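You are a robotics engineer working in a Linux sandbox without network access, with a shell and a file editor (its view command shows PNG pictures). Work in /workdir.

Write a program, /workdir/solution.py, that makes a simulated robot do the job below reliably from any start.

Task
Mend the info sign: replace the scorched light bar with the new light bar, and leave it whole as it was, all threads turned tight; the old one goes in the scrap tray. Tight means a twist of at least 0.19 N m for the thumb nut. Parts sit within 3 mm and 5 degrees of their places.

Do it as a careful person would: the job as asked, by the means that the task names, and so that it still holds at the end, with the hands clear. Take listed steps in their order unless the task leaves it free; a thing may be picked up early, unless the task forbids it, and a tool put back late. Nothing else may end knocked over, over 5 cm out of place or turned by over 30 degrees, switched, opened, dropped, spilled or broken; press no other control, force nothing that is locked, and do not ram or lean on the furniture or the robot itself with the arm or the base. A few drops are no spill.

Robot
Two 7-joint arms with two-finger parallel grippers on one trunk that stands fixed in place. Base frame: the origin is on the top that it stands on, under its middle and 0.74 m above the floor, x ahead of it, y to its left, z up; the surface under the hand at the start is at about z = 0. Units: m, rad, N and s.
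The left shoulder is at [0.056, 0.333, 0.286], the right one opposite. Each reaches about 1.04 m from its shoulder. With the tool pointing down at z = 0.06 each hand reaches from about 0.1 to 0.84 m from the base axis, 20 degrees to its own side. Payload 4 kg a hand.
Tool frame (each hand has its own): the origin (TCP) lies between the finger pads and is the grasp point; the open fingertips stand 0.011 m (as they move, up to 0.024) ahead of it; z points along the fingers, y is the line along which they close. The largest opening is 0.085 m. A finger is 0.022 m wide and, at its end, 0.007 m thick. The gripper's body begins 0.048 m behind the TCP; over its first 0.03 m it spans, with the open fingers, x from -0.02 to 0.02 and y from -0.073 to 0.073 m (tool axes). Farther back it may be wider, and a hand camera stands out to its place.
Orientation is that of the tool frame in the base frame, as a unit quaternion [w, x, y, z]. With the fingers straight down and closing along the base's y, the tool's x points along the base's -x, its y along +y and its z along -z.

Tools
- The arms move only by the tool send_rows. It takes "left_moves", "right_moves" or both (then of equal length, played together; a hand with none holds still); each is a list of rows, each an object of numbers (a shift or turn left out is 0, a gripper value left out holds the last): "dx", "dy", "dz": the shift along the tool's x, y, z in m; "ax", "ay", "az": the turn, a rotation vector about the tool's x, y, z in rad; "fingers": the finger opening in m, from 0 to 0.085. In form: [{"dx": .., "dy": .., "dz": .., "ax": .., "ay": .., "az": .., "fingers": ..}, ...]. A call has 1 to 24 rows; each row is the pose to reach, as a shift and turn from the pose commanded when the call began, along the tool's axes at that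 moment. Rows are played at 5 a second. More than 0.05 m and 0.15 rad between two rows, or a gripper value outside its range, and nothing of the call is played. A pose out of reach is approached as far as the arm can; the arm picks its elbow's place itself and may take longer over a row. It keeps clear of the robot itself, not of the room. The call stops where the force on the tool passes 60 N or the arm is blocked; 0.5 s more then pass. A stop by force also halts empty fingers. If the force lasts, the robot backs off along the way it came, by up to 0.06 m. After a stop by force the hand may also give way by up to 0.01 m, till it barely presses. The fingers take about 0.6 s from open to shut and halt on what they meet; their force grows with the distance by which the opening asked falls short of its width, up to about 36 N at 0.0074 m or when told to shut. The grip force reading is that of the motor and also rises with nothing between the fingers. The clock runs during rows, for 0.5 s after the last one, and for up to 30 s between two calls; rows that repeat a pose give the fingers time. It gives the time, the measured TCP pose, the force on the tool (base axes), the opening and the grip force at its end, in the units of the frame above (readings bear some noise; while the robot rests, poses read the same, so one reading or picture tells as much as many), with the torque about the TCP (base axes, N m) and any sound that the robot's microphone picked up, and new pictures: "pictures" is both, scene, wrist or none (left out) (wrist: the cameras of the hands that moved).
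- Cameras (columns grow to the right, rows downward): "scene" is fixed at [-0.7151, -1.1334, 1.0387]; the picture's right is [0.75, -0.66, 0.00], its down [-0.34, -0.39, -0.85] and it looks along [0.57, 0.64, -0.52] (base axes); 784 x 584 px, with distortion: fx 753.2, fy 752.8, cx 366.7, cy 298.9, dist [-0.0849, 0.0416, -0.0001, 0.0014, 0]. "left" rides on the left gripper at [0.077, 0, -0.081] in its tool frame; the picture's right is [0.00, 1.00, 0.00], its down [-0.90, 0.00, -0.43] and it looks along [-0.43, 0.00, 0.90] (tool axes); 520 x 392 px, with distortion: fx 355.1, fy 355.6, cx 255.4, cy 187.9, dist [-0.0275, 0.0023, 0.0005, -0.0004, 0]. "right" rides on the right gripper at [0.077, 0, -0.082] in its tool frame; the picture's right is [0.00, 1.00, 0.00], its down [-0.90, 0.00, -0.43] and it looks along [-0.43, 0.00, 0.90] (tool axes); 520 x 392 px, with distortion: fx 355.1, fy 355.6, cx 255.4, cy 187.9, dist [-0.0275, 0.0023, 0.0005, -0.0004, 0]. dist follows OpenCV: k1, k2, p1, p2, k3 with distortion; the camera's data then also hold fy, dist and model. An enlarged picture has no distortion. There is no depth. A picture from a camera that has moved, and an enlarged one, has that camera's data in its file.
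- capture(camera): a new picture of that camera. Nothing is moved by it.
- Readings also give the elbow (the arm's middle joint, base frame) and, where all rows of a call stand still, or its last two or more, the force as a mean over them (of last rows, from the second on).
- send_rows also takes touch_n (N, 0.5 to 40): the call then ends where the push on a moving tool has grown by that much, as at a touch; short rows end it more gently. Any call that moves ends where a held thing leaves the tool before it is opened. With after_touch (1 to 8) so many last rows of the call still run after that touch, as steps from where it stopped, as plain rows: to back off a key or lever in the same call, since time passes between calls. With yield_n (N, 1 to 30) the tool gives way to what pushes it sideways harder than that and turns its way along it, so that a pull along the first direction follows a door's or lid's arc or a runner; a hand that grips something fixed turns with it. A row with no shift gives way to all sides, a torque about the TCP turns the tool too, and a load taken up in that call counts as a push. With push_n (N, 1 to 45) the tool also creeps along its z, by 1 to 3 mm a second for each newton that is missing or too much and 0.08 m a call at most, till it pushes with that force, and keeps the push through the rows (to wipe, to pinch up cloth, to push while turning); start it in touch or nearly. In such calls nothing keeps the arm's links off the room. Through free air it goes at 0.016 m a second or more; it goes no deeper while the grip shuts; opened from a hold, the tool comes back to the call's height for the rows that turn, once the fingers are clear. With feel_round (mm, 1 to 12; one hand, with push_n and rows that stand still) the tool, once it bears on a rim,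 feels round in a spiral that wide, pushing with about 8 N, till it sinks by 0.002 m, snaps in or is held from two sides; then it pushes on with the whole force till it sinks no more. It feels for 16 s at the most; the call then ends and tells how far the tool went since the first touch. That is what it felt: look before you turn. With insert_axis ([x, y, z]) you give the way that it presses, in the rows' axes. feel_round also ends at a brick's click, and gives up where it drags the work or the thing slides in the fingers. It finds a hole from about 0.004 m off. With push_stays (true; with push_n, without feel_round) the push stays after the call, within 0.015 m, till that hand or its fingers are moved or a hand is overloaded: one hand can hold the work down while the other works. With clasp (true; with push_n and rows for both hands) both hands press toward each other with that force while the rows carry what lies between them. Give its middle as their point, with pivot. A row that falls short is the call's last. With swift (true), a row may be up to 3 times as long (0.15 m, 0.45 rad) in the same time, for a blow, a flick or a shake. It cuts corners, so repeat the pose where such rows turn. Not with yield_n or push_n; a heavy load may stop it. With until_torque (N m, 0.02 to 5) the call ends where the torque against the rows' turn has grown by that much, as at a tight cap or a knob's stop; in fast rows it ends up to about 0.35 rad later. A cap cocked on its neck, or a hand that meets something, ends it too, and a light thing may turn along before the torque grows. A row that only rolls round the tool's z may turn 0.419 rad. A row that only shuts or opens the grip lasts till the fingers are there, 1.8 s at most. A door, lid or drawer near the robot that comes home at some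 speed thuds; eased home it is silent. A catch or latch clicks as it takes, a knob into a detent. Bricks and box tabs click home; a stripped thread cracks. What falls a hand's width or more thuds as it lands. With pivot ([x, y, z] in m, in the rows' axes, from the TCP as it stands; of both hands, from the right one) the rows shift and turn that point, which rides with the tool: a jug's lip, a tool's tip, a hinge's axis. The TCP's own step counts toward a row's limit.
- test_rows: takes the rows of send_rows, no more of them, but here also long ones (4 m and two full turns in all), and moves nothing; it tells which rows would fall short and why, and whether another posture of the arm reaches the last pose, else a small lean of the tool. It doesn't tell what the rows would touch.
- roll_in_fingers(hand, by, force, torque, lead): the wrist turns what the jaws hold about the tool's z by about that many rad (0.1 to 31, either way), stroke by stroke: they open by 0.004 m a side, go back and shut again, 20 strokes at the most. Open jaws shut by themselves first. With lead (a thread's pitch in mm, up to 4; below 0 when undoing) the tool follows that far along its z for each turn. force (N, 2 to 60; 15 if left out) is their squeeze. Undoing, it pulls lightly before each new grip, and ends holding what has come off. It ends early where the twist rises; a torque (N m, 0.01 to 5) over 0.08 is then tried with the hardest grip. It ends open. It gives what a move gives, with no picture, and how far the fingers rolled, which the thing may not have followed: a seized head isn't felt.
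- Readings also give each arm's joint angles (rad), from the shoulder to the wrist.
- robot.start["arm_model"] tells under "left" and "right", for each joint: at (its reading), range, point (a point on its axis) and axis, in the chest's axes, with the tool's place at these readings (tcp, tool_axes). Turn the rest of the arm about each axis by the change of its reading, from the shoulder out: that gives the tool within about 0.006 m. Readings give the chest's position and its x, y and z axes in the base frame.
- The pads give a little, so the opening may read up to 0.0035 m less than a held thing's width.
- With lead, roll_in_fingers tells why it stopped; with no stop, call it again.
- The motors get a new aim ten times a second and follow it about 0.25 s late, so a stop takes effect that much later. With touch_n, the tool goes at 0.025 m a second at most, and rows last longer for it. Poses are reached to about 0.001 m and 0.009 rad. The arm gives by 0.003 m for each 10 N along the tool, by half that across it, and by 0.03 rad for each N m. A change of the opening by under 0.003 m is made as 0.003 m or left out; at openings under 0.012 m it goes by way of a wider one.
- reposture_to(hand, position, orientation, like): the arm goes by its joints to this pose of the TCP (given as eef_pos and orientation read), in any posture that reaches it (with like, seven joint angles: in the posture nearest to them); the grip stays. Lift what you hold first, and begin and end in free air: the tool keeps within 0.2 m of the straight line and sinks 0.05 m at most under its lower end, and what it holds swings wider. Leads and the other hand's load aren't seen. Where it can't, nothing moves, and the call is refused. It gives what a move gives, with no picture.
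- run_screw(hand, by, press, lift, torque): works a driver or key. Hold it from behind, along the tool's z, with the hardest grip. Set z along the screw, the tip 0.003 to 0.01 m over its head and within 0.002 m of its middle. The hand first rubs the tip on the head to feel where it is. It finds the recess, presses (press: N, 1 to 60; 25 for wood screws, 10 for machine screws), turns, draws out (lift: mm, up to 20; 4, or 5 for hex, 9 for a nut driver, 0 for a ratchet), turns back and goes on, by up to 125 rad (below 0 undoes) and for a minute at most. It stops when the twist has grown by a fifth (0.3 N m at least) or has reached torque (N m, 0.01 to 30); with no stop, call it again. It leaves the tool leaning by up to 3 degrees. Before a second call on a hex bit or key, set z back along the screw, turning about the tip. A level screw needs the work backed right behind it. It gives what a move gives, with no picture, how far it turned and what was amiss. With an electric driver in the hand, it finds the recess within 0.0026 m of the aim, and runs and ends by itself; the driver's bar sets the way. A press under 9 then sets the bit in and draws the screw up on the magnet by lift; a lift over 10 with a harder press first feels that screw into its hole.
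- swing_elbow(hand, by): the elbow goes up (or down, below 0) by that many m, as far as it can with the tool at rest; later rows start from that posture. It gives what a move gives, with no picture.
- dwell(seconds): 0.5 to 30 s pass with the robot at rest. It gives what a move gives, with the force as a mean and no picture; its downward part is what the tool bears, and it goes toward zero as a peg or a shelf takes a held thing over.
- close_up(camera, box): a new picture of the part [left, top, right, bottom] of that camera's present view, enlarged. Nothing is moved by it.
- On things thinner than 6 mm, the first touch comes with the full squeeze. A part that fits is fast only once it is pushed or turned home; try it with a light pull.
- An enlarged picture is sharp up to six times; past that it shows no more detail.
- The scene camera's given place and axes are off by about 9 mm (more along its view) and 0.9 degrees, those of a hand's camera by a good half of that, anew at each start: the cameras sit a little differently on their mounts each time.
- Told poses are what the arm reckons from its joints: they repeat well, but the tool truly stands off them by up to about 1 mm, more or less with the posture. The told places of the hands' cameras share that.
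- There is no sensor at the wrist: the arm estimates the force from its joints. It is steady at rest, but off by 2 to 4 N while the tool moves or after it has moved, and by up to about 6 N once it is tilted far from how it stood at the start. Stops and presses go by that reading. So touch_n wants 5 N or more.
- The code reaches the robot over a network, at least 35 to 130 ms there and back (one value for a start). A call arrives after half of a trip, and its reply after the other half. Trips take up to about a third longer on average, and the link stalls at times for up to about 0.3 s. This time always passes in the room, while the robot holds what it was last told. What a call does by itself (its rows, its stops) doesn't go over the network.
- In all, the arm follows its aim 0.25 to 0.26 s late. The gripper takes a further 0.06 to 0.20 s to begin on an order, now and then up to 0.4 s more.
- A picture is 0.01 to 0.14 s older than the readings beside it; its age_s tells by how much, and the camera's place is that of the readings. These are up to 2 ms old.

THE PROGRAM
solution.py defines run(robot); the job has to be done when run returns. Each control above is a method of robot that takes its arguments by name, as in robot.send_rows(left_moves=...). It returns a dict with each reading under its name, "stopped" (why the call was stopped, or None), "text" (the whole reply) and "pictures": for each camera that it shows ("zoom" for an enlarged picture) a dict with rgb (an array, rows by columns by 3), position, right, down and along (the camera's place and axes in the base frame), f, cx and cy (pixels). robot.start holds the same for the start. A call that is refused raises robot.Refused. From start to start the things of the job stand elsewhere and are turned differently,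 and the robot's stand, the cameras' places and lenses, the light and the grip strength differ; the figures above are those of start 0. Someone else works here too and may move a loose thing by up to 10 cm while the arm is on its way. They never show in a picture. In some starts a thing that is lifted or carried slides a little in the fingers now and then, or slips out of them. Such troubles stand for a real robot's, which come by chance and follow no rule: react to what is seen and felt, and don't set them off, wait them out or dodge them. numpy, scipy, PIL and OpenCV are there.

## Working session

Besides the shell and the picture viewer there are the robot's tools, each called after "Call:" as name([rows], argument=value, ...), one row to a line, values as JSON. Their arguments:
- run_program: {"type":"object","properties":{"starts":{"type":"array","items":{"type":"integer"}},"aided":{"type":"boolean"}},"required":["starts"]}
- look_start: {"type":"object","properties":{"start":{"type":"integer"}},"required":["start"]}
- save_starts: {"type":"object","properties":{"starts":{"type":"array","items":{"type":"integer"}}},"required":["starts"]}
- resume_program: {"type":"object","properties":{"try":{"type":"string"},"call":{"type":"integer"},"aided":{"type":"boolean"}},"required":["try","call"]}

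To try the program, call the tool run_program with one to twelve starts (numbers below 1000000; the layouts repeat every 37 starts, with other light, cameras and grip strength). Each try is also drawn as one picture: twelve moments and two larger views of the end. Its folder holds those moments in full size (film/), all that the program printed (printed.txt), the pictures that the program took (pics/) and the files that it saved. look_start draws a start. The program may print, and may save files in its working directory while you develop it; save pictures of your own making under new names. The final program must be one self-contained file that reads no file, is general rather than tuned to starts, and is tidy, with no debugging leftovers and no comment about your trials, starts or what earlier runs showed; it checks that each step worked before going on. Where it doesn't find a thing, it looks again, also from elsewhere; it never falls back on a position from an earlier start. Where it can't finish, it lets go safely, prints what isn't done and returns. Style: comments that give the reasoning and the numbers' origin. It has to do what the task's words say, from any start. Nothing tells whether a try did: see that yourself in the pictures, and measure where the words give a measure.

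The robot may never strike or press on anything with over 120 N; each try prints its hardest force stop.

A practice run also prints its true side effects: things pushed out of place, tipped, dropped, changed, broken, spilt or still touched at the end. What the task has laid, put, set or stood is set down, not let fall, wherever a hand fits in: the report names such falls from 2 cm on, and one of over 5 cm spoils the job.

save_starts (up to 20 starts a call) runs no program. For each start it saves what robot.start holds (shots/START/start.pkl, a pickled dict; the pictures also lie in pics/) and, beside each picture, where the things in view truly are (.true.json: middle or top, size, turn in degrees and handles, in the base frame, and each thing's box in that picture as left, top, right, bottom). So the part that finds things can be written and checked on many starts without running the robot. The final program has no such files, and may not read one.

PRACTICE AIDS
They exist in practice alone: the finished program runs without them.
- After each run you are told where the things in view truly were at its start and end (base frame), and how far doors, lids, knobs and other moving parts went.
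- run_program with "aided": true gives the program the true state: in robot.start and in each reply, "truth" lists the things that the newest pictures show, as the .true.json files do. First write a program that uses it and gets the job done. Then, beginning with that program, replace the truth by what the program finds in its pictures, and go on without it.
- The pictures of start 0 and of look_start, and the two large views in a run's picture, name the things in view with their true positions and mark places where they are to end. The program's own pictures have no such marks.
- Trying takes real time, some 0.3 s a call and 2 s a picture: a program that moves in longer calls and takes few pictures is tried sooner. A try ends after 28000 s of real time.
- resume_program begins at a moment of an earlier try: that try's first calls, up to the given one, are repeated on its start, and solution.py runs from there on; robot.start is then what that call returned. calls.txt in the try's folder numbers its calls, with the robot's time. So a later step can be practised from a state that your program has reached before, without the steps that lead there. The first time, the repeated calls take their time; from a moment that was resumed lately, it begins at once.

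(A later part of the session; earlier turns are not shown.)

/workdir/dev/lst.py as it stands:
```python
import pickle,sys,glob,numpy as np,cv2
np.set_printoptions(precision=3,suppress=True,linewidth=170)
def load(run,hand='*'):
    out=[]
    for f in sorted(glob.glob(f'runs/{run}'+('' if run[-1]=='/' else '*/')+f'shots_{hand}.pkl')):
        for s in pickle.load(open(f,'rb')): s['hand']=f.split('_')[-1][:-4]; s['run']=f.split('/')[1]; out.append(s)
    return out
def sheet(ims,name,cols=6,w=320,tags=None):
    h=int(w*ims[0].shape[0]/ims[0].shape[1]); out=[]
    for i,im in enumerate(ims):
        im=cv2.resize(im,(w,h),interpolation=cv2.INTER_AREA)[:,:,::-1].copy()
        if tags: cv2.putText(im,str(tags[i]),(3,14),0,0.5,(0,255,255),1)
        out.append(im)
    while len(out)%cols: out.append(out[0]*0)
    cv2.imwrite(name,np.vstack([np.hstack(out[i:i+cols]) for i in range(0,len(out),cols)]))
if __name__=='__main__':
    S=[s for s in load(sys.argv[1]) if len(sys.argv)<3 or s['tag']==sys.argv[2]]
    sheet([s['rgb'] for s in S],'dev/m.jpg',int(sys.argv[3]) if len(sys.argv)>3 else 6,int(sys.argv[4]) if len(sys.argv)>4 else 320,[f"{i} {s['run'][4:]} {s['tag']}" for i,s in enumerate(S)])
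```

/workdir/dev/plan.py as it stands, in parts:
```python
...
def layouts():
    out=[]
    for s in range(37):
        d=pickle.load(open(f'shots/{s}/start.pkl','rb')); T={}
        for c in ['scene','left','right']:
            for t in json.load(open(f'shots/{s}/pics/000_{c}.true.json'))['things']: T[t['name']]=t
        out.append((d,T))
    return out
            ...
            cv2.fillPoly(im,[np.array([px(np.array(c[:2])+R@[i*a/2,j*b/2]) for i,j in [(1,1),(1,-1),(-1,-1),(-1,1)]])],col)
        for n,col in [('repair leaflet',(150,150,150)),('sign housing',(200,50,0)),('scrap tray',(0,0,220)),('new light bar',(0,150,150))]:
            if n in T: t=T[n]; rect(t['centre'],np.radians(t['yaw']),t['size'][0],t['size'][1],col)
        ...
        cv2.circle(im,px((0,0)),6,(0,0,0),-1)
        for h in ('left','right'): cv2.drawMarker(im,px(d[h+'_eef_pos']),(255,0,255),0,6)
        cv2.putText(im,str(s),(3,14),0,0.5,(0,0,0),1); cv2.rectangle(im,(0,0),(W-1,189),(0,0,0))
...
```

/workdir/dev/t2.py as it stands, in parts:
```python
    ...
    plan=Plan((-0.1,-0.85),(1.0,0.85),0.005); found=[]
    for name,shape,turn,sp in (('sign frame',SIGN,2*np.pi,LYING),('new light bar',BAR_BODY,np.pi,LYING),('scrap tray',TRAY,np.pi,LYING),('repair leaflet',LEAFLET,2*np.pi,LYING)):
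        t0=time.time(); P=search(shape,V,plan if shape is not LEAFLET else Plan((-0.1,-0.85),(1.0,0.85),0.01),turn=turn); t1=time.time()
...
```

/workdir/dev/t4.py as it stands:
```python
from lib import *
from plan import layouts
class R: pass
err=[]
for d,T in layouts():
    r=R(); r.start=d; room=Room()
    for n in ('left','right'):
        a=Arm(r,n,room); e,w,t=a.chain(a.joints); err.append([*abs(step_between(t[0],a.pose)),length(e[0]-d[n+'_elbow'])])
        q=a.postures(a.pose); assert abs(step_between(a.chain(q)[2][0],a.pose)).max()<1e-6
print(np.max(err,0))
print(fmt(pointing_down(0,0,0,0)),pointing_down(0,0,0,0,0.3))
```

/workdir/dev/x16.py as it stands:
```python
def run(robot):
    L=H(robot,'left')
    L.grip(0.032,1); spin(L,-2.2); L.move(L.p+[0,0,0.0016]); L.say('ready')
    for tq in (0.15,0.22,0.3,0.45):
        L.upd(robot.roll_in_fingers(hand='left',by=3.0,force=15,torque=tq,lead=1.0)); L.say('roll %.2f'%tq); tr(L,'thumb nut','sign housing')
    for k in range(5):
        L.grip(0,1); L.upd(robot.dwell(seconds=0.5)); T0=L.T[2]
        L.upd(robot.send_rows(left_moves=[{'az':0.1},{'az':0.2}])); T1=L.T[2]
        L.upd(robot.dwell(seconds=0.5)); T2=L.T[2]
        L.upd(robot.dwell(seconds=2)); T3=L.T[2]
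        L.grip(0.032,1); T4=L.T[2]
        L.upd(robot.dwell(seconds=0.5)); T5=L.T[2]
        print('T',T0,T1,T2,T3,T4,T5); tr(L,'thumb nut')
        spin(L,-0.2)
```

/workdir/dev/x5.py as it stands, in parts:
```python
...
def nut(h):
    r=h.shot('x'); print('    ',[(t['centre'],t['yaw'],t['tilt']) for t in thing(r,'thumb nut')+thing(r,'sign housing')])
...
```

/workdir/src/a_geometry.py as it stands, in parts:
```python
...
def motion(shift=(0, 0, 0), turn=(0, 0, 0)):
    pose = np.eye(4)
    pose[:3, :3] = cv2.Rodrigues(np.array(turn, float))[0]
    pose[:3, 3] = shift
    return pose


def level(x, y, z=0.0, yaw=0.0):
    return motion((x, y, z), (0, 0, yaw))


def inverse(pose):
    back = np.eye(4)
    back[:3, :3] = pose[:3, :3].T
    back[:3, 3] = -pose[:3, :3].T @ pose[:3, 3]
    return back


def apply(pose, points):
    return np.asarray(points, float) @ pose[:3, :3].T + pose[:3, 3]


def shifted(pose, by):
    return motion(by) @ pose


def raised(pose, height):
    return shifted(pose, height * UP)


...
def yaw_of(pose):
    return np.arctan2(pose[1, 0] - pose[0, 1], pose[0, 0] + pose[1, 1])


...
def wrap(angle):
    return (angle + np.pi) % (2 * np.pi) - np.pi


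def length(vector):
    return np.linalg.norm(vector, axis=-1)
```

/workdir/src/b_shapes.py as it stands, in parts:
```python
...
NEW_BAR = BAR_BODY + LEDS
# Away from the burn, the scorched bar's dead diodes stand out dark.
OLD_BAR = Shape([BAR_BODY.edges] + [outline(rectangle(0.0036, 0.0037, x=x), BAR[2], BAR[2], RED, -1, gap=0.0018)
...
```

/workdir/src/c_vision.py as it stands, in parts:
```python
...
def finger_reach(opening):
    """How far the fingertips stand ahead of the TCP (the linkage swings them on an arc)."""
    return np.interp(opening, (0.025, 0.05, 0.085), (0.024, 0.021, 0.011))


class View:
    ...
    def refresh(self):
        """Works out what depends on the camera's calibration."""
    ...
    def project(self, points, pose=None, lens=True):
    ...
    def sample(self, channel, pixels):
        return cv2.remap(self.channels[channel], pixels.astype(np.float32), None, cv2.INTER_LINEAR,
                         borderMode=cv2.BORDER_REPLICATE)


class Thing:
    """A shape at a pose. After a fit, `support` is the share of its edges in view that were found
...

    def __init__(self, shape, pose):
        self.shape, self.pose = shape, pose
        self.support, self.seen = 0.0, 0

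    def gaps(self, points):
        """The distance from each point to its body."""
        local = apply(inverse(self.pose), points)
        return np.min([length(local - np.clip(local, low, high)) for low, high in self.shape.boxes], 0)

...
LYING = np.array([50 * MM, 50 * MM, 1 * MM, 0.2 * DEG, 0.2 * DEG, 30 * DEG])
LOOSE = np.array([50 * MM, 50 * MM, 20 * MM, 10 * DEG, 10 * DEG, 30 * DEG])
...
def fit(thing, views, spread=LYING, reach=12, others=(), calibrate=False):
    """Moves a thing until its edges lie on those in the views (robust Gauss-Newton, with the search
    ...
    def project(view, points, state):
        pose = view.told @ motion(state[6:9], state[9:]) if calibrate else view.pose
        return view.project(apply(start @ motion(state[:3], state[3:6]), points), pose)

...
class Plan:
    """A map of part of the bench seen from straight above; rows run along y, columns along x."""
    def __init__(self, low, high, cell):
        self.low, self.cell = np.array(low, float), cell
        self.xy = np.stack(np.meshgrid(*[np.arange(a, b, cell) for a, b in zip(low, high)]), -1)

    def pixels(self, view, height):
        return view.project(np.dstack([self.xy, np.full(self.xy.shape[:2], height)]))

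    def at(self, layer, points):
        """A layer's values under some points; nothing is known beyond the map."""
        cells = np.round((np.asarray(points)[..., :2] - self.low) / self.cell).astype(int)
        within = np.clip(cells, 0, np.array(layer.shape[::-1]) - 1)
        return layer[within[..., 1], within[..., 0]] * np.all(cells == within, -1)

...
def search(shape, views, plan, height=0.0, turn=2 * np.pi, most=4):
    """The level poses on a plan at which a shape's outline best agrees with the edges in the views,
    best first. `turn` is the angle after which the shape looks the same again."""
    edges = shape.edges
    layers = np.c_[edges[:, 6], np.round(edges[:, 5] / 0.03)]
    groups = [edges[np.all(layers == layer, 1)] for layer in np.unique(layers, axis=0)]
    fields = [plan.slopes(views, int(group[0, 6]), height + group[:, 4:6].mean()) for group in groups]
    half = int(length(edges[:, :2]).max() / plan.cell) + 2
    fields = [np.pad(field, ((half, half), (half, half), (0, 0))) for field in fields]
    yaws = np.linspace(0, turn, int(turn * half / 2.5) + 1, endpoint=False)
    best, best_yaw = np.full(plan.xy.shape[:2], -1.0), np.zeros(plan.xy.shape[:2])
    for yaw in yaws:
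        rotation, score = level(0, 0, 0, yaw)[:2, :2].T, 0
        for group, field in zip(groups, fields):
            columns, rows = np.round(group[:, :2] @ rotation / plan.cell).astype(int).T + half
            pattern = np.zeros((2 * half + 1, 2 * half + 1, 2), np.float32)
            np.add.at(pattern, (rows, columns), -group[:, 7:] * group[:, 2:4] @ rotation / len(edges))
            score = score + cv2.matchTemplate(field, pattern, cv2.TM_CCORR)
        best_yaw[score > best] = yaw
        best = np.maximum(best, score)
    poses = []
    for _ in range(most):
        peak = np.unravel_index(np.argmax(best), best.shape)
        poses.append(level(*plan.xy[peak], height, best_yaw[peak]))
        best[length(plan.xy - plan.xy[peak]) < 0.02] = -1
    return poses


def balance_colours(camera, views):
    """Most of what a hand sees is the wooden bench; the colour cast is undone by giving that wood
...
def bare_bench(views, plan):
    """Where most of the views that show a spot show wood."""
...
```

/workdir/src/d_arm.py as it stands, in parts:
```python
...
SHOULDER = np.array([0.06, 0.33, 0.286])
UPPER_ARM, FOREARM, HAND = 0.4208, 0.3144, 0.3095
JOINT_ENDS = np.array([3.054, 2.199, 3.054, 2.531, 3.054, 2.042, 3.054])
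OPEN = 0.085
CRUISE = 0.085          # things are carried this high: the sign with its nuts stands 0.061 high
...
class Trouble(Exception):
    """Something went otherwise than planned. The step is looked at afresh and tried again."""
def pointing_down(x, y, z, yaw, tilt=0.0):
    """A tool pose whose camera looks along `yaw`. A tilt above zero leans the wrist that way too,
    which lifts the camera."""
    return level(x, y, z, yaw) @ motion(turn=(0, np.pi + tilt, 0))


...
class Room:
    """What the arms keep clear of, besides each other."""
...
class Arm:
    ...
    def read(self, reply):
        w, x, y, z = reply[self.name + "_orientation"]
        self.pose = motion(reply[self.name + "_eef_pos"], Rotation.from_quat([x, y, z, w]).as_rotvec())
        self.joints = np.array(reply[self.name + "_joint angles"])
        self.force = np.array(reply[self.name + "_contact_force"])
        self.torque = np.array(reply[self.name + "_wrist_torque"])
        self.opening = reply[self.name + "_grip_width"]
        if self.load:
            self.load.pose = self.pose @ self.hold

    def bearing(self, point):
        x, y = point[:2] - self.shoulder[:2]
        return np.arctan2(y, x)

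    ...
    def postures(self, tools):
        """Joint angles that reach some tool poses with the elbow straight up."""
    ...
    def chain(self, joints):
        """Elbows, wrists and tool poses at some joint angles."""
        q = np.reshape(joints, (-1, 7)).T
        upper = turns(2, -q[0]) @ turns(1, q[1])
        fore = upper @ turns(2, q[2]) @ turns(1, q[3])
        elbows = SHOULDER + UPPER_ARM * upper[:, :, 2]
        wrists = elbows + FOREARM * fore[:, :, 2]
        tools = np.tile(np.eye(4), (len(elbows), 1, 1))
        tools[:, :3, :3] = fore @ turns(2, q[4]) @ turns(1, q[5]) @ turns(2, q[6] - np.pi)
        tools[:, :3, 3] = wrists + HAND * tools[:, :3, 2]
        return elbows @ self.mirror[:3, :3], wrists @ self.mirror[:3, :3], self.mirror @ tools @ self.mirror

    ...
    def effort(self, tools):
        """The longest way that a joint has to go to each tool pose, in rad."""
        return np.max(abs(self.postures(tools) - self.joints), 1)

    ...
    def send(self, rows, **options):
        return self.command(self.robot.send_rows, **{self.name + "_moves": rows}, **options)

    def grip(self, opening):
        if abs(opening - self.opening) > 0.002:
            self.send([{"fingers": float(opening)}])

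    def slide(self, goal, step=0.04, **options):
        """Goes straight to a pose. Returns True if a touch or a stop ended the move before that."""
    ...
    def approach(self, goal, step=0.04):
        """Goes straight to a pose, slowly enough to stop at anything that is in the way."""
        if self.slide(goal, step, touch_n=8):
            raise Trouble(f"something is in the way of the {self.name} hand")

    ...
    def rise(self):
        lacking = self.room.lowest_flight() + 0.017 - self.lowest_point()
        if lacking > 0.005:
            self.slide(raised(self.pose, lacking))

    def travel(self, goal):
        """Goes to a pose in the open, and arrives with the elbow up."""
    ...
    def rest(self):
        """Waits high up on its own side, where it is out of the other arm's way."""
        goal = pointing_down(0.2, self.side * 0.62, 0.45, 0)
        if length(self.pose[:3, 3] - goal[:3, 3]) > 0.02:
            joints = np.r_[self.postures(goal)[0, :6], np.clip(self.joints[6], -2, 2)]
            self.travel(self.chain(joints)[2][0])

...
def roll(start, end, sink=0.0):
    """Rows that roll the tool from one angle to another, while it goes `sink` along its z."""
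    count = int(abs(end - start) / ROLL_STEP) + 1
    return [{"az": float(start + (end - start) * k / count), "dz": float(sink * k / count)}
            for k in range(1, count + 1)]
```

```bash
cd /workdir; python - <<'E'
s=open('src/d_arm.py').read()
s=s.replace('''UPPER_ARM, FOREARM, HAND = 0.4208, 0.3144, 0.3095
''','''UPPER_ARM, FOREARM, HAND = 0.4208, 0.3144, 0.3095
CRANK = 0.012           # the upper arm lies this far beside the shoulder and the forearm
''')
s=s.replace('''        elbows = SHOULDER + UPPER_ARM * upper[:, :, 2]
        wrists = elbows + FOREARM * fore[:, :, 2]
''','''        elbows = SHOULDER + upper @ (0, CRANK, UPPER_ARM)
        wrists = elbows + fore @ (0, -CRANK, FOREARM)
''')
open('src/d_arm.py','w').write(s)
E
python dev/t4.py
cat > src/e_job.py <<'E'


# ---------------------------------------------------------------- the job

HOVER = 0.10            # a hand looks from this far over a grasp, and again from NEAR over it
NEAR = 0.035
TRIES = 6               # at each step
SEATED = 0.002          # the task allows 3 mm; a part that rides on an edge is off by 4 mm or more
PITCH = 0.001           # of the thread
THREAD_TURNS = 6        # from where a nut's thread takes until it bears on the frame
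TIGHT = 0.3             # N m: the 0.19 asked for, and the scatter of the readings on top
BENCH = Plan((-0.1, -0.85), (1.0, 0.85), 0.005)


class Part(Thing):
    """A thing that gets carried. `grasps` are tool poses in its frame, each with a cost for being
    less sure than the best. `entry` is how far over its seat it meets what guides it there."""

    def __init__(self, name, shape, seat, width, entry, grasps):
        super().__init__(shape, np.eye(4), name)
        self.seat, self.width, self.entry = seat, width, entry
        self.grasps, self.costs = map(np.array, zip(*grasps))
        self.gape = width + 0.012    # leaves the fingers room between two bars or beside the wall
        self.inside = None           # its pose in the sign's frame, while it sits there


def grasp(x, y, tip_height, yaw, tilt=0.0):
    """The tool pose that puts the lowest corner of the closed fingers at a height over a point."""
    tip = pointing_down(x, y, tip_height + 0.011 * abs(np.sin(tilt)), yaw, tilt)
    return tip @ motion((0, 0, -finger_reach(0)))


def make_nut(side):
    # The fingertips stay 1.5 mm over the frame's rail. The thread takes 6 mm over the seat, and
    # the bore's mouth is 3 mm deep.
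    return Part("thumb nut", NUT, level(side * STUD_X, 0, RIM_Z + EAR), 2 * NUT_RADIUS, 0.009,
                [(grasp(0, 0, RAIL_TOP - EAR + 0.0015, yaw), 0) for yaw in np.arange(8) * np.pi / 4])


def make_frame():
    # Held off a long rail's middle, so that the camera sees a corner.
    return Part("frame", FRAME, level(0, 0, RIM_Z), RAIL_WIDTH, STUD_TOP - RIM_Z,
                [(level(0, 0, 0, yaw) @ grasp(-0.045, y, 0.0025, 0), 0)
                 for yaw in (0, np.pi) for y in (-RAIL_Y, RAIL_Y)])


def make_face():
    # Held by the raised stem of the "i"; looking past the dot, the camera sees more of it.
    return Part("face", FACE, level(0, 0, FACE_Z), 0.022, RIM_Z - FACE_Z,
                [(grasp(0, -0.015, 0.008, -np.pi / 2), 0), (grasp(0, -0.015, 0.008, np.pi / 2), 0.1)])


def make_bar(name, shape):
    # Held 2 cm off its middle, the camera sees an end. Near an arm's column or at the end of its
    # reach it has to be taken with a leaning hand, or nearer to an end.
    return Part(name, shape, level(0, 0, SLOT_Z), BAR[1], 0.008,
                [(level(0, 0, 0, yaw) @ grasp(x, 0, 0.004, 0, tilt * DEG), (tilt / 25) ** 2 + ((x + 0.02) / 0.06) ** 2)
                 for yaw in (0, np.pi) for x in (-0.05, -0.02, 0.02, 0.05)
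                 for tilt in (-24, -12, 0, 10, 20, 30, 40)])


def relevel(pose, height):
    return level(*pose[:2, 3], height, yaw_of(pose))


def merit(thing):
    return thing.seen * thing.support ** 2


def mismatch(shape, pose, other):
    """The most by which a corner of a shape differs between two poses."""
    return length(apply(pose, shape.corners()) - apply(other, shape.corners())).max()


class Job:
    def __init__(self, robot):
        self.room = Room()
        self.arms = left, right = [Arm(robot, name, self.room) for name in ("left", "right")]
        left.other, right.other = right, left
        self.sign, self.tray = Thing(HOUSING, np.eye(4), "sign"), Thing(TRAY, np.eye(4), "scrap tray")
        self.nuts, self.frame, self.face = [make_nut(side) for side in (1, -1)], make_frame(), make_face()
        self.old_bar, self.new_bar = make_bar("scorched bar", OLD_BAR), make_bar("new bar", NEW_BAR)
        self.good_bars = [make_bar("light bar", NEW_BAR) for _ in SLOT_YS[1:]]
        self.parts = [*self.nuts, self.frame, self.face, self.old_bar, *self.good_bars]
        for part in self.parts:
            part.inside = part.seat
        self.parts.append(self.new_bar)
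        self.bench = None    # where on BENCH things may be set down

    def things(self, but=None):
        return [thing for thing in (self.sign, self.tray, *self.parts) if thing is not but and not thing.lost]

    def use(self, arm):
        arm.other.rest()
        if not arm.load:
            arm.rise()
            arm.grip(OPEN)

    # ---- looking

    def survey(self, height):
        """Views all round from over either half of the bench."""
        views = []
        for arm in self.arms:
            self.use(arm)
            yaws = arm.side * np.array([0.8, 2.37, 3.94, 5.5])
            tools = [pointing_down(0.40, arm.side * 0.30, height, yaw) for yaw in yaws]
            for tool in tools if arm.joints[6] > 0 else tools[::-1]:
                arm.travel(tool)
                views.append(arm.look())
        return views

    def look_at(self, point, height, yaws=np.arange(16) * np.pi / 8, arms=None):
        """A view with a point in its middle, from a height and along the handiest of some yaws."""
        back = (height + 0.082 - point[2]) * 0.43 / 0.90 - 0.077    # the camera's place and slant
        tools = [pointing_down(point[0] - back * np.cos(yaw), point[1] - back * np.sin(yaw), height, yaw)
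                 for yaw in yaws]
        cost, arm, tool = min(((cost, arm, tool) for arm in arms or self.arms for cost, tool in zip(
            arm.strain(tools, OPEN) + 0.1 * arm.effort(tools), tools)), key=lambda option: option[0])
        if not np.isfinite(cost):
            return []
        self.use(arm)
        arm.travel(tool)
        return [arm.look()]

    def look_round(self, point, height, count, arms=None):
        views = []
        for yaw in np.arange(count) * 2 * np.pi / count:
            views += self.look_at(point, height, yaw + np.linspace(-0.6, 0.6, 5), arms)
        return views

    def assembly(self):
        """The sign as it now looks."""
        if self.face.inside is None:
            shape = sum((CRADLES.at(level(0, y, SLOT_Z)) for y in SLOT_YS), HOUSING)
        else:
            rim = HOUSING if self.frame.inside is None else FRAME.at(self.frame.inside)
            shape = rim + FACE.at(self.face.inside)
        return Thing(shape, relevel(self.sign.pose, 0))

    def move_sign(self, pose):
        self.sign.pose = pose
        for part in self.parts:
            if part.inside is not None:
                part.pose = pose @ part.inside

    def measure(self, thing, views):
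        """Brings a thing's pose up to date; it counts as lost if the views don't bear it out."""
        if thing is self.sign:
            found = fit(self.assembly(), views, others=self.things(thing))
        else:
            found = self.refit(thing, views, LOOSE if thing.rest is None else LYING)
        if found.support < 0.6 or found.seen < 12:
            thing.lost = True
            raise Trouble(f"the {thing.name} isn't where it was")
        if thing is self.sign:
            self.move_sign(found.pose)
        else:
            thing.pose = found.pose

    def refit(self, thing, views, spread, start=None):
        if start is None:
            start = thing.pose if thing.rest is None else relevel(thing.pose, thing.rest)
        starts = [start]
        if thing.shape is NUT:
            spread = spread * (1, 1, 1, 1, 1, 0.001)    # a round thing shows no yaw
        elif thing.shape in (OLD_BAR, NEW_BAR):
            starts += [start @ motion((side * np.diff(LED_XS)[0], 0, 0)) for side in (-1, 1)]
        return max((fit(Thing(thing.shape, pose), views, spread, others=self.things(thing)) for pose in starts),
                   key=merit)

    def candidates(self, shape, views, plan, height=0.0):
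        """Places where a shape seems to be, each refined in the view that shows it best."""
        turn = {NUT: 0, NEW_BAR: np.pi, OLD_BAR: np.pi, TRAY: np.pi}.get(shape, 2 * np.pi)
        outer = BAR_BODY if shape in (NEW_BAR, OLD_BAR) else shape
        return [max((fit(Thing(shape, pose), [view], reach=8) for view in views), key=merit)
                for pose in search(outer, views, plan, height, turn)]

    def get_bearings(self):
        """Finds everything, and calibrates both cameras on the closed sign."""
        views = self.survey(0.45)
        for arm in self.arms:
            balance_colours(arm.camera, [view for view in views if view.camera is arm.camera])
        sign = max(self.candidates(SIGN, views, BENCH), key=merit)
        if sign.support < 0.7:
            raise Trouble("the sign wasn't found")
        leaflet = self.candidates(LEAFLET, views, Plan(BENCH.low, BENCH.high, 0.01))[0]
        if leaflet.support < 0.5:
            raise Trouble("the leaflet wasn't found")
        self.room.leaflet = leaflet
        for arm in self.arms[::-1]:
            self.calibrate(arm, sign)
        self.move_sign(sign.pose)
        for view in views:
            view.refresh()
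        self.map_bench(views)
        for thing in (self.tray, self.new_bar):
            thing.lost = True
        for thing in (self.tray, self.new_bar):
            self.identify(thing, views, BENCH)

    def calibrate(self, arm, sign):
        centre = sign.pose[:3, 3] + RIM_Z * UP
        far = self.look_round(centre, 0.32, 3, [arm])
        near = self.look_round(centre, 0.15, 3, [arm])
        if len(far) > 1 and near:
            fit(sign, far, reach=20, calibrate=True)
            sign.pose = relevel(sign.pose, 0)
            fit(sign, far + near, calibrate=True)
        if len(far) < 2 or not near or sign.support < 0.8:
            arm.camera.mount = np.eye(4)
            raise Trouble(f"the {arm.name} camera's views of the sign don't agree")

    def map_bench(self, views):
        """The bare wood that the sign stands on. That leaves out the floor, the next bench beyond
        its seam and, with all behind the leaflet, the back board."""
        wood = cv2.medianBlur(bare_bench(views, BENCH).astype(np.uint8), 3)
        wood[apply(inverse(self.room.leaflet.pose), BENCH.points())[..., 1] > 0.05] = 0
        _, pieces = cv2.connectedComponents(cv2.erode(wood, np.ones((3, 3))), connectivity=4)
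        around = pieces[(length(BENCH.xy - self.sign.pose[:2, 3]) < 0.2) & (pieces > 0)]
        if not len(around):
            raise Trouble("no bare bench was found")
        self.bench = pieces == np.bincount(around).argmax()

    def identify(self, thing, views, plan, height=0.0):
        """Looks closely at the likeliest places of a lost thing until one bears it out."""
        for guess in self.candidates(thing.shape, views, plan, height):
            twins = [other for other in self.things(thing) if other.shape is thing.shape]
            if any(length(twin.pose[:3, 3] - guess.pose[:3, 3]) < 0.015 for twin in twins) or guess.support < 0.3:
                continue
            close = self.look_at(guess.pose[:3, 3], 0.2)
            found = self.refit(thing, close, LYING, relevel(guess.pose, height)) if close else guess
            if close and found.support > 0.7 and found.seen > 20:
                thing.pose, thing.rest, thing.lost = found.pose, height, False
                return
        raise Trouble(f"the {thing.name} wasn't found")

    def find(self, thing):
        """Looks for a lost thing round where it last was, and then over the whole bench."""
        place = thing.pose[:3, 3] * (1, 1, 0)
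        views = self.look_round(place, 0.36, 2)
        if thing is self.sign:
            found = max(self.candidates(self.assembly().shape, views, Plan.round(place, 0.25)), key=merit)
            self.move_sign(found.pose)
            thing.lost = False
            return self.measure(thing, views)
        try:
            self.identify(thing, views, Plan.round(place, 0.25))
        except Trouble:
            self.identify(thing, self.survey(0.40), BENCH)

    def tell_bars_apart(self):
        """The scorched bar is the one whose top is dark."""
        views = self.look_at(self.sign.pose[:3, 3], 0.2)
        seats = [level(0, y, SLOT_Z) for y in SLOT_YS]
        bars = [self.old_bar, *self.good_bars]
        for bar, seat in zip(bars, seats):
            bar.inside = seat
        self.move_sign(self.sign.pose)
        self.measure(self.sign, views)
        top = [[(x, 0, BAR[2]) for x in np.linspace(-0.06, 0.06, 25)]]
        lights = np.array([views[0].sample(GREEN, views[0].project(apply(self.sign.pose @ seat, top))).mean()
                           for seat in seats])
        order = np.argsort(lights)
        if lights[order[0]] > 0.7 * lights[order[1]]:
            raise Trouble("none of the bars looks scorched")
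        for bar, index in zip(bars, order):
            bar.seat = bar.inside = seats[index]
        self.new_bar.seat = self.old_bar.seat
        self.move_sign(self.sign.pose)

    # ---- choosing

    def spots(self, part, most=400):
        """Free places on the bench for a part, and a cost for each: nearer and roomier is better."""
        free = self.bench.astype(np.uint8)
        for thing in self.things(part):
            cells = (apply(thing.pose, thing.shape.corners())[:, :2] - BENCH.low) / BENCH.cell
            cv2.fillConvexPoly(free, cv2.convexHull(cells.astype(np.int32)), 0)
        room = cv2.distanceTransform(free, cv2.DIST_L2, 5) * BENCH.cell
        half_x, half_y, _ = part.shape.corners().max(0)
        foot = np.array(list(itertools.product(np.linspace(-half_x, half_x, 11), np.linspace(-half_y, half_y, 7))))
        places = BENCH.xy[::4, ::4][room[::4, ::4] > half_y + 0.02]
        poses, costs = [], []
        for yaw in np.arange(1 if part.shape is NUT else 12) * np.pi / 6:
            spare = BENCH.at(room, places[:, None] + foot @ level(0, 0, 0, yaw)[:2, :2].T).min(1)
            for place, spare in zip(places[spare > 0.025], spare[spare > 0.025]):
                poses.append(level(*place, 0, yaw))
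                costs.append(2 * length(place - part.pose[:2, 3]) + max(1 - spare / 0.06, 0))
        order = np.argsort(costs)[:6 * most]
        order = order[::len(order) // most + 1]
        return np.reshape(poses, (-1, 4, 4))[order], np.array(costs)[order]

    def strains(self, part, poses, arms):
        """How awkward each grasp of a part is at each pose: an array by arm, pose and grasp."""
        tools = np.reshape(poses, (-1, 1, 4, 4)) @ part.grasps
        return np.array([arm.strain(tools, part.gape, self.things(part), (0, NEAR, HOVER)).reshape(tools.shape[:2])
                         + part.costs / 2 + (0 if arm in arms else np.inf) for arm in self.arms])

    def choose(self, part, goals, costs=0.0, arms=None):
        """The cost, arm, grasp and goal of the easiest way to bring a part to one of some goals."""
        table = self.strains(part, part.pose, self.arms) + self.strains(part, goals, arms or self.arms)
        table += np.reshape(costs, (-1, 1))
        for rows, arm in zip(table, self.arms):
            there = arm.postures(np.reshape(goals, (-1, 1, 4, 4)) @ part.grasps).reshape(*rows.shape, 7)
            rows += 0.1 * np.max(abs(there - arm.postures(part.pose @ part.grasps)), 2)
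        if not np.isfinite(table).any():
            return np.inf, None, None, None
        arm, goal, hold = np.unravel_index(np.argmin(table), table.shape)
        return table.min(), self.arms[arm], part.grasps[hold], goals[goal]

    def choose_or_stage(self, part, goals, arms=None):
        """Where no good grasp suits both ends, the part is first set down where it can be taken anew."""
        cost, *choice = self.choose(part, goals, arms=arms)
        if cost > 1.5:
            spots, costs = self.spots(part, 200)
            onward = (self.strains(part, spots, self.arms)
                      + self.strains(part, goals, arms or self.arms).min(1, keepdims=True)).min((0, 2))
            staged, arm, hold, spot = self.choose(part, spots, costs / 4 + onward)
            if staged + 0.5 < cost or (np.isfinite(staged) and cost > 2 and onward.min() + 1 < cost):
                self.pick(arm, part, hold)
                self.put_down(arm, spot)
                cost, *choice = self.choose(part, goals, arms=arms)
        if not np.isfinite(cost):
            raise Trouble(f"no hand can bring the {part.name} to its place")
        return choice

    # ---- handling

    def close_in(self, arm, part, hold):
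        """Looks at a part on the way down to it, and closes the fingers on it."""
        self.use(arm)
        arm.travel(raised(part.pose @ hold, HOVER))
        views = [arm.look()]
        if part.inside is not None:
            self.measure(self.sign, views)
            part.rest = part.pose[2, 3]
        self.measure(part, views)
        arm.slide(raised(part.pose @ hold, NEAR))
        self.measure(part, views + [arm.look()])
        arm.grip(part.gape)
        arm.approach(part.pose @ hold)
        arm.grip(0)
        if abs(arm.opening - part.width) > 0.003:
            part.lost = True
            raise Trouble(f"the fingers didn't close on the {part.name}")

    def lift(self, arm, part):
        arm.load, arm.hold = part, inverse(arm.pose) @ part.pose
        part.inside = part.rest = None
        self.check_hold(arm, arm.look())
        arm.approach(raised(arm.pose, part.entry + 0.005))

    def pick(self, arm, part, hold):
        self.close_in(arm, part, hold)
        self.lift(arm, part)

    def check_hold(self, arm, view):
        """Measures how the load lies in the fingers: it can slide and turn between the pads."""
        part = arm.load
        axes = abs(arm.hold[:3, :3].T).round()
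        spread = np.r_[axes @ (3 * MM, 0.5 * MM, 1.5 * MM), axes @ (0.5 * DEG, 1.5 * DEG, 0.5 * DEG)]
        found = self.refit(part, [view], spread, part.pose)
        if found.support < 0.75:
            slips = [motion((x, 0, z), (0, turn * DEG, 0)) for x in (-0.008, 0, 0.008) for z in (0, 0.005)
                     for turn in (-24, -16, -8, 0, 8, 16, 24)]
            found = max((self.refit(part, [view], 3 * spread, arm.pose @ slip @ arm.hold) for slip in slips), key=merit)
        if found.support < 0.5:
            raise Trouble(f"the {part.name} can't be made out in the fingers")
        part.pose, arm.hold = found.pose, inverse(arm.pose) @ found.pose

    def lower(self, arm, place, base=None):
        """Carries the load to a place, given in the frame of the sign or tray if that is its base,
        and lowers it until it touches. Returns how far over the place it then is."""
        part = arm.load
        entry = part.entry if base is self.sign else 0.0

        def goal():
            return base.pose @ place if base else place

        def tool(height):
            return raised(goal(), height) @ inverse(arm.hold)

        def look():
            view = arm.look()
            self.check_hold(arm, view)
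            if base and part is not self.face:    # the face hides all under it
                self.measure(base, [view])

        arm.travel(tool(max(CRUISE - goal()[2, 3], 0.045)))
        look()
        arm.approach(tool(entry + 0.012))
        look()
        if entry:
            # The arm ignores corrections under 1 mm unless they come with a longer step.
            for height in (0.008, 0.006, 0.004, 0.002):
                arm.slide(tool(entry + height))
        if not arm.slide(shifted(arm.pose, (0, 0, goal()[2, 3] - part.pose[2, 3] - 0.008)), 0.002, touch_n=6):
            raise Trouble(f"the {part.name} found nothing to stand on")
        return part.pose[2, 3] - goal()[2, 3]

    def let_go(self, arm):
        """Opens the fingers and draws back; returns two views of what was left behind."""
        part, arm.load = arm.load, None
        arm.grip(part.gape)
        arm.slide(raised(arm.pose, NEAR))
        arm.grip(OPEN)
        views = [arm.look()]
        arm.slide(raised(arm.pose, HOVER - NEAR))
        return views + [arm.look()]

    def put_down(self, arm, place, base=None):
        part = arm.load
        if self.lower(arm, place, base) > 0.003:
            self.bench &= length(BENCH.xy - part.pose[:2, 3]) > 0.05
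            raise Trouble(f"something lies under the {part.name}")
        part.rest = place[2, 3]
        self.measure(part, self.let_go(arm))

    def park_load(self, arm):
        """Sets down what a hand holds at the handiest free place."""
        part = arm.load
        spots, costs = self.spots(part)
        if part.shape is NUT:
            spots = spots[:, None] @ [level(0, 0, 0, yaw) for yaw in np.arange(8) * np.pi / 4]
            spots, costs = spots.reshape(-1, 4, 4), costs.repeat(8)
        tools = spots @ inverse(arm.hold)
        costs = costs + arm.strain(tools, part.gape, self.things(part), (0, NEAR, HOVER)) + 0.1 * arm.effort(tools)
        if not np.isfinite(costs).any():
            raise Trouble(f"there is no room to set the {part.name} down")
        self.put_down(arm, spots[np.argmin(costs)])

    def on_sign(self, part):
        return part.inside is not None or self.sign.gaps(apply(part.pose, part.shape.corners())).min() < 0.01

    def take_out(self, part):
        if self.on_sign(part):
            spots, costs = self.spots(part)
            if part is self.face and self.frame.rest == 0:
                spots, costs = np.r_[spots, [raised(relevel(self.frame.pose, 0), RAIL_TOP)]], np.r_[costs, 1.5]
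            _, arm, hold, spot = self.choose(part, spots, costs)
            if not arm:
                raise Trouble(f"there is no room to set the {part.name} down")
            self.pick(arm, part, hold)
            self.put_down(arm, spot)

    def in_tray(self, part):
        corners = apply(inverse(self.tray.pose) @ part.pose, part.shape.corners())
        return np.all(abs(corners) < (0.118, 0.053, TRAY_TOP))

    def scrap(self):
        bar = self.old_bar
        if not self.in_tray(bar):
            places = np.array([level(0, 0, TRAY_FLOOR, yaw) for yaw in (0, np.pi)])
            self.measure(self.tray, self.look_at(self.tray.pose[:3, 3], 0.2))
            arm, hold, goal = self.choose_or_stage(bar, self.tray.pose @ places)
            self.pick(arm, bar, hold)
            self.put_down(arm, inverse(self.tray.pose) @ goal, self.tray)
            self.measure(self.tray, [arm.look()])
            if not self.in_tray(bar):
                raise Trouble("the scorched bar isn't in the tray")

    def look_at_seat(self, arm, tool):
        """Measures the sign from the posture in which a part will be fitted: the arm's own error
        is then the same both times."""
        self.use(arm)
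        arm.travel(raised(tool, HOVER))
        views = [arm.look()]
        self.measure(self.sign, views)
        arm.slide(raised(tool, NEAR))
        self.measure(self.sign, views + [arm.look()])

    def fit_in(self, part):
        if part.inside is not None:
            return
        seats = [part.seat] + [part.seat @ level(0, 0, 0, np.pi)] * (part is self.new_bar)
        arm, hold, goal = self.choose_or_stage(part, self.sign.pose @ np.array(seats))
        seat = inverse(self.sign.pose) @ goal
        self.look_at_seat(arm, goal @ hold)
        self.pick(arm, part, hold)
        if self.lower(arm, seat, self.sign) > 0.0015:
            arm.send([{}] * 3, push_n=8, feel_round=2)
        if part.pose[2, 3] - (self.sign.pose @ seat)[2, 3] > SEATED:
            raise Trouble(f"the {part.name} didn't go into its seat")
        views = self.let_go(arm)
        self.measure(self.sign, views)
        self.measure(part, views)
        inside = inverse(self.sign.pose) @ part.pose
        if mismatch(part.shape, inside, seat) > SEATED:
            raise Trouble(f"the {part.name} doesn't sit in its seat")
        part.inside = relevel(inside, seat[2, 3])

    # ---- the nuts

    def plan_strokes(self, nut):
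        """The arm that turns a nut best, and the yaws between which its hand can roll over it."""
        options = []
        for arm in self.arms:
            x, y, z = apply(self.sign.pose @ nut.seat, nut.grasps[0][:3, 3])
            yaws = arm.bearing(np.array([x, y])) + np.sort(arm.side * np.arange(0.5, 5.8, 0.1))
            strain = arm.strain([pointing_down(x, y, z, yaw) for yaw in yaws], nut.gape, lifts=(0, HOVER))
            options += [(strain[first:first + steps + 1].max() + 40 / steps + 0.002 * abs(2 * first + steps - len(yaws)),
                         arm, yaws[first], yaws[first + steps])
                        for steps in (40, 32, 24, 16, 10) for first in range(len(yaws) - steps)]
        cost, arm, low, high = min(options, key=lambda option: option[0])
        if not np.isfinite(cost):
            raise Trouble("no hand has room to turn the nut")
        return arm, low, high

    def hold_at(self, nut, yaw):
        return inverse(nut.pose) @ relevel(nut.pose, nut.pose[2, 3]) @ level(0, 0, 0, yaw - yaw_of(nut.pose)) @ nut.grasps[0]

    def regrip(self, arm, nut, back):
        """Lets go of the nut, rolls back, and takes it again."""
        rows = roll(0, back)
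        arm.send([{"fingers": nut.gape}] + rows + [rows[-1], {**rows[-1], "fingers": 0.0}])
        if abs(arm.opening - nut.width) > 0.003:
            nut.inside, nut.lost = None, True
            raise Trouble("the nut is no longer on its stud")

    def is_loose(self, arm):
        """A pull of 2.5 mm takes about 8 N from the arm's give if the thread still holds."""
        before = arm.force[2]
        arm.send([{"dz": -0.0025}] * 2)
        if before - arm.force[2] < 3.5:
            return True
        arm.send([{"dz": 0.0025}])
        return False

    def unscrew(self, nut):
        if nut.inside is None:
            return self.take_out(nut)
        arm, low, high = self.plan_strokes(nut)
        self.close_in(arm, nut, self.hold_at(nut, low))
        sweep, hold = high - low, inverse(arm.pose) @ nut.pose
        for turned in np.arange(sweep, 2 * np.pi * (THREAD_TURNS + 4), sweep):
            arm.send(roll(0, -sweep, -PITCH * sweep / (2 * np.pi)))
            if turned > 2 * np.pi * THREAD_TURNS and self.is_loose(arm):
                nut.pose = arm.pose @ hold
                self.lift(arm, nut)
                return self.park_load(arm)
            self.regrip(arm, nut, sweep)
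        raise Trouble("the nut doesn't come off")

    def start_thread(self, arm, nut, low, high):
        seats = self.sign.pose @ nut.seat @ np.array([level(0, 0, 0, yaw) for yaw in np.arange(8) * np.pi / 4])
        _, hold, _ = self.choose_or_stage(nut, seats, [arm])
        self.pick(arm, nut, hold)
        yaw = high - yaw_of(hold @ inverse(nut.grasps[0])) - yaw_of(self.sign.pose)
        if self.lower(arm, nut.seat @ level(0, 0, 0, yaw), self.sign) > nut.entry - 0.0015:
            arm.send([{}] * 3, push_n=5, feel_round=3)
        if nut.pose[2, 3] - (self.sign.pose @ nut.seat)[2, 3] > nut.entry - 0.001:
            raise Trouble("the nut didn't find its stud")
        arm.send(roll(0, high - low), push_n=6)
        arm.load, nut.inside = None, raised(nut.seat, PITCH * THREAD_TURNS)

    def twist_borne(self, arm, nut, back):
        """Rolls back, takes the nut, and turns it on until the fingers slip. The torque reading is
        offset by the joints' friction, so it is compared with one taken after a roll the same way."""
        arm.send([{"fingers": nut.gape}] + roll(0, -back - 0.5) + roll(-back - 0.5, -back - 0.3))
        arm.grip(0)
        before = arm.torque[2]
        arm.send([{"az": 0.1}, {"az": 0.2}, {"az": 0.3}])
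        return arm.torque[2] - before

    def screw_on(self, nut):
        arm, low, high = self.plan_strokes(nut)
        sweep, turned = high - low, 0.0
        if nut.inside is None:
            self.start_thread(arm, nut, low, high)
            turned = sweep
            arm.grip(nut.gape)
            arm.slide(self.sign.pose @ raised(nut.seat, PITCH * (THREAD_TURNS - sweep / (2 * np.pi)))
                      @ level(0, 0, 0, low - yaw_of(self.sign.pose)) @ nut.grasps[0])
            self.regrip(arm, nut, -sweep)
        else:
            self.close_in(arm, nut, self.hold_at(nut, high))
        while turned < 2 * np.pi * (THREAD_TURNS + 3):
            room = max(arm.pose[2, 3] - (self.sign.pose @ nut.seat @ nut.grasps[0])[2, 3], 0)
            stopped = arm.send(roll(0, sweep, min(PITCH * sweep / (2 * np.pi), room)), until_torque=0.4)
            rolled = (high - yaw_of(arm.pose @ inverse(nut.grasps[0])) + 0.5) % (2 * np.pi) - 0.5
            turned += rolled
            if stopped or turned > 2 * np.pi * (THREAD_TURNS + 0.5):
                if np.mean([self.twist_borne(arm, nut, 0) for _ in range(3)]) > TIGHT:
                    break
            self.regrip(arm, nut, -rolled)
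        else:
            raise Trouble("the nut doesn't get tight")
        nut.inside = nut.seat
        self.move_sign(self.sign.pose)
        arm.load = nut
        arm.hold = inverse(arm.pose) @ nut.pose
        views = self.let_go(arm)
        self.measure(self.sign, views)
        found = self.refit(nut, views, LYING * (1, 1, 5, 1, 1, 1), nut.pose)
        if found.support < 0.6 or length(found.pose[:3, 3] - nut.pose[:3, 3]) > SEATED:
            raise Trouble("the nut doesn't bear on the frame")

    # ---- the whole

    def free_hands(self):
        for arm in self.arms:
            if arm.load:
                self.park_load(arm)
            elif arm.opening < OPEN - 0.005:
                arm.grip(min(arm.opening + 0.008, OPEN))
                arm.rise()
                arm.grip(OPEN)

    def carry_out(self, step):
        for _ in range(TRIES):
            try:
                self.free_hands()
                if self.bench is not None:
                    for thing in (self.sign, self.tray, *self.parts):
                        if thing.lost:
                            self.find(thing)
                step()
                return True
            except Trouble as trouble:
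                print(f"Trying again: {trouble}.")
        return False

    def withdraw(self):
        for arm in self.arms:
            arm.rest()

    def steps(self):
        do = functools.partial
        return [("find the things", self.get_bearings),
                *[("take off a thumb nut", do(self.unscrew, nut)) for nut in self.nuts],
                ("take off the frame", do(self.take_out, self.frame)),
                ("take out the face", do(self.take_out, self.face)),
                ("find the scorched bar", self.tell_bars_apart),
                ("put the scorched bar in the tray", self.scrap),
                ("fit the new bar", do(self.fit_in, self.new_bar)),
                ("fit the face", do(self.fit_in, self.face)),
                ("fit the frame", do(self.fit_in, self.frame)),
                *[("screw a thumb nut tight", do(self.screw_on, nut)) for nut in self.nuts],
                ("clear the hands", self.withdraw)]


def run(robot):
    job = Job(robot)
    steps = job.steps()
    for index, (_, step) in enumerate(steps):
        if not job.carry_out(step):
            job.carry_out(job.withdraw)
            print("Not done: " + "; ".join(name for name, _ in steps[index:]) + ".")
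            return
    print("The sign is mended.")
E
python - <<'E'
s=open('src/c_vision.py').read()
s=s.replace('''    def __init__(self, shape, pose):
        self.shape, self.pose = shape, pose
        self.support, self.seen = 0.0, 0
''','''    def __init__(self, shape, pose, name=""):
        self.shape, self.pose, self.name = shape, pose, name
        self.support, self.seen = 0.0, 0
        self.rest = 0.0      # the height at which it lies level; None if that isn't known
        self.lost = False
''')
s=s.replace('''        self.low, self.cell = np.array(low, float), cell
''','''        self.low, self.high, self.cell = np.array(low, float), high, cell
''')
s=s.replace('''    def pixels(self, view, height):
        return view.project(np.dstack([self.xy, np.full(self.xy.shape[:2], height)]))
''','''    @classmethod
    def round(cls, point, reach):
        return cls(point[:2] - reach, point[:2] + reach, 0.003)

    def points(self, height=0.0):
        return np.dstack([self.xy, np.full(self.xy.shape[:2], height)])

    def pixels(self, view, height):
        return view.project(self.points(height))
''')
s=s.replace("best[length(plan.xy - plan.xy[peak]) < 0.02] = -1","best[length(plan.xy - plan.xy[peak]) < 0.8 * half * plan.cell] = -1")
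open('src/c_vision.py','w').write(s)
E
```

```text
[0.002 0.002 0.001 0.002 0.003 0.003 0.007]
(0.0 0.0 0.0 | 0.00 0.00 0.00) [[-0.955  0.    -0.296  0.   ]
 [ 0.     1.     0.     0.   ]
 [ 0.296  0.    -0.955  0.   ]
 [ 0.     0.     0.     1.   ]]
```

```bash
cd /workdir; python - <<'E'
s=open('src/e_job.py').read()
s=s.replace('''        arm.send([{"fingers": nut.gape}] + roll(0, -back - 0.5) + roll(-back - 0.5, -back - 0.3))
''','''        arm.send([{"fingers": nut.gape}] + roll(0, -back) + roll(-back, 0.2 - back))
''')
s=s.replace('''            rolled = (high - yaw_of(arm.pose @ inverse(nut.grasps[0])) + 0.5) % (2 * np.pi) - 0.5
            turned += rolled
            if stopped or turned > 2 * np.pi * (THREAD_TURNS + 0.5):
                if np.mean([self.twist_borne(arm, nut, 0) for _ in range(3)]) > TIGHT:
                    break
            self.regrip(arm, nut, -rolled)
''','''            turned += rolled()
            if stopped or turned > 2 * np.pi * (THREAD_TURNS + 0.5):
                if np.mean([self.twist_borne(arm, nut, rolled()) for _ in range(3)]) > TIGHT:
                    break
            self.regrip(arm, nut, -rolled())
''')
s=s.replace('''        sweep, turned = high - low, 0.0
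        if nut.inside is None:
            self.start''','''        sweep, turned = high - low, 0.0

        def rolled():
            return wrap(high - sweep / 2 - yaw_of(arm.pose @ inverse(nut.grasps[0]))) + sweep / 2

        if nut.inside is None:
            self.start''')
open('src/e_job.py','w').write(s)
E
cat > dev/fake.py <<'E'
"kinematics-only dry run of the job on all layouts"
from lib import *
from plan import layouts
LAY=layouts(); np.set_printoptions(precision=2,suppress=True,linewidth=200)
class Fake:
    class Refused(Exception): pass
    def __init__(s,d): s.start=d; s.t=0; s.notes=[]; s.width=0.025; s.job=None
    def arm(s,n): return s.job.arms[n=='right']
    def reply(s,a,T,q,w,stopped=None):
        x,y,z,ww=Rotation.from_matrix(T[:3,:3]).as_quat(); n=a.name
        return {n+'_eef_pos':T[:3,3],n+'_orientation':[ww,x,y,z],n+'_joint angles':q,n+'_contact_force':[0,0,0],n+'_wrist_torque':[0,0,s.t*0.3],n+'_grip_width':w,'stopped':stopped}
    def reposture_to(s,hand,position,orientation,like):
        a=s.arm(hand); w,x,y,z=orientation; s.t+=abs(np.array(like)-a.joints).max()/0.33+1
        return s.reply(a,motion(position,Rotation.from_quat([x,y,z,w]).as_rotvec()),like,a.opening)
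    def send_rows(s,left_moves=None,right_moves=None,**o):
        a=s.arm('left' if left_moves else 'right'); rows=left_moves or right_moves; w=a.opening; assert len(rows)<=24; s.t+=0.2*len(rows)+0.5
        for r in rows:
            v=[r.get(k,0) for k in ROW_KEYS]; T=a.pose@motion(v[:3],v[3:]); w=r.get('fingers',w) or s.width
            q=a.postures(T)[0]
            if (JOINT_ENDS-abs(q)).min()<0 or q[3]<0.03: s.notes.append(f'LIMIT {a.name} {q}')
        st=None
        if o.get('touch_n')==6: T=raised(T,0.008+(0.006 if a.load.shape is NUT and T[2,3]>0.05 else 0)); st='touch'
        return s.reply(a,T,a.postures(T)[0],w,st)
Arm.look=lambda s:None
_route=Arm.route
def route(s,g):
    r=_route(s,g)
    if len(r)>2: s.robot.notes.append(f'via{len(r)-2}')
    return r
Arm.route=route
class J(Job):
    def get_bearings(s):
        s.survey(0.45); T=s.truth
        P=lambda n: level(*T[n]['centre'][:2],0,T[n]['yaw']*DEG)
        s.room.leaflet=Thing(LEAFLET,P('repair leaflet')@level(0,-0.0965))
        s.move_sign(P('sign housing')); s.tray.pose=P('scrap tray'); s.new_bar.pose=P('new light bar') if 'new light bar' in T else level(0.155,-0.609,0,-70*DEG)
        for a in s.arms[::-1]:
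            c=s.sign.pose[:3,3]+RIM_Z*UP; n=(len(s.look_round(c,0.32,3,[a])),len(s.look_round(c,0.15,3,[a])))
            if n!=(3,3): s.r.notes.append(f'cal {a.name} {n}')
        x,y=np.moveaxis(BENCH.xy,-1,0)
        s.bench=((x>0)&(y>-0.29)&(y<0.45)) if s.st==11 else ((x>0)&(y>s.sign.pose[1,3]-0.75)&(y<max(0.42,s.sign.pose[1,3]+0.35)))
        s.bench&=apply(inverse(s.room.leaflet.pose),BENCH.points())[...,1]<-0.0
        for t in (s.tray,s.new_bar):
            if not s.look_at(t.pose[:3,3],0.2): s.r.notes.append('NOLOOK '+t.name)
    def measure(s,t,v): pass
    def check_hold(s,a,v): pass
    def refit(s,t,*a): t.support=1; return t
    def tell_bars_apart(s):
        ys=np.roll(SLOT_YS,s.st)
        for b,y in zip([s.old_bar,*s.good_bars],ys): b.seat=b.inside=level(0,y,SLOT_Z)
        s.new_bar.seat=s.old_bar.seat; s.move_sign(s.sign.pose)
    def close_in(s,arm,part,hold):
        s.r.width=part.width; super().close_in(arm,part,hold)
        s.r.notes.append('%s:%s%s'%(part.name.split()[0][:5],arm.name[0].upper(),'' if 'bar' not in part.name else '(t%d)'%round(np.arccos(-hold[2,2])/DEG)))
    def plan_strokes(s,n):
        r=super().plan_strokes(n)
        if r[2]-r[1]<3.9: s.r.notes.append('sweep%.1f'%(r[2]-r[1]))
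        return r
    def choose(s,*a,**k):
        r=super().choose(*a,**k); s.r.notes.append('c%.1f'%r[0]); return r
for st in (map(int,sys.argv[1:]) if len(sys.argv)>1 else range(37)):
    r=Fake(LAY[st][0]); j=J(r); j.r=r; r.job=j; j.truth=LAY[st][1]; j.st=st; t0=time.time(); ok=True
    for name,step in j.steps():
        try: step()
        except Trouble as e: r.notes.append(f'FAIL {name}: {e}'); break
    print(st,'sim %.0f cpu %.0f'%(r.t,time.time()-t0),' '.join(r.notes),flush=True)
E
time python dev/fake.py 0 1 2
```

```text
0 sim 388 cpu 1 LIMIT left [ 0.    0.15  0.    1.61 -0.    1.38  3.14] cal right (2, 3) cal left (0, 0) thumb:R sweep3.2 thumb:R via1 c1.7 frame:L c1.2 face:L c1.3 scorc:R(t0) c1.0 new:R(t0) cinf cinf FAIL fit the face: no hand can bring the face to its place
1 sim 401 cpu 1 cal left (0, 0) thumb:L via1 thumb:R c1.6 frame:R c1.5 face:R via1 c1.1 scorc:R(t0) c1.3 new:L(t10) cinf cinf FAIL fit the face: no hand can bring the face to its place
2 sim 654 cpu 1 cal left (0, 0) thumb:L via1 thumb:R c1.8 frame:R c2.2 face:R c0.9 scorc:R(t12) c0.5 new:L(t0) c0.8 face:L c0.9 frame:L c0.4 thumb:L c0.4 thumb:R
real	0m4.174s
user	0m4.214s
sys	0m0.139s
```

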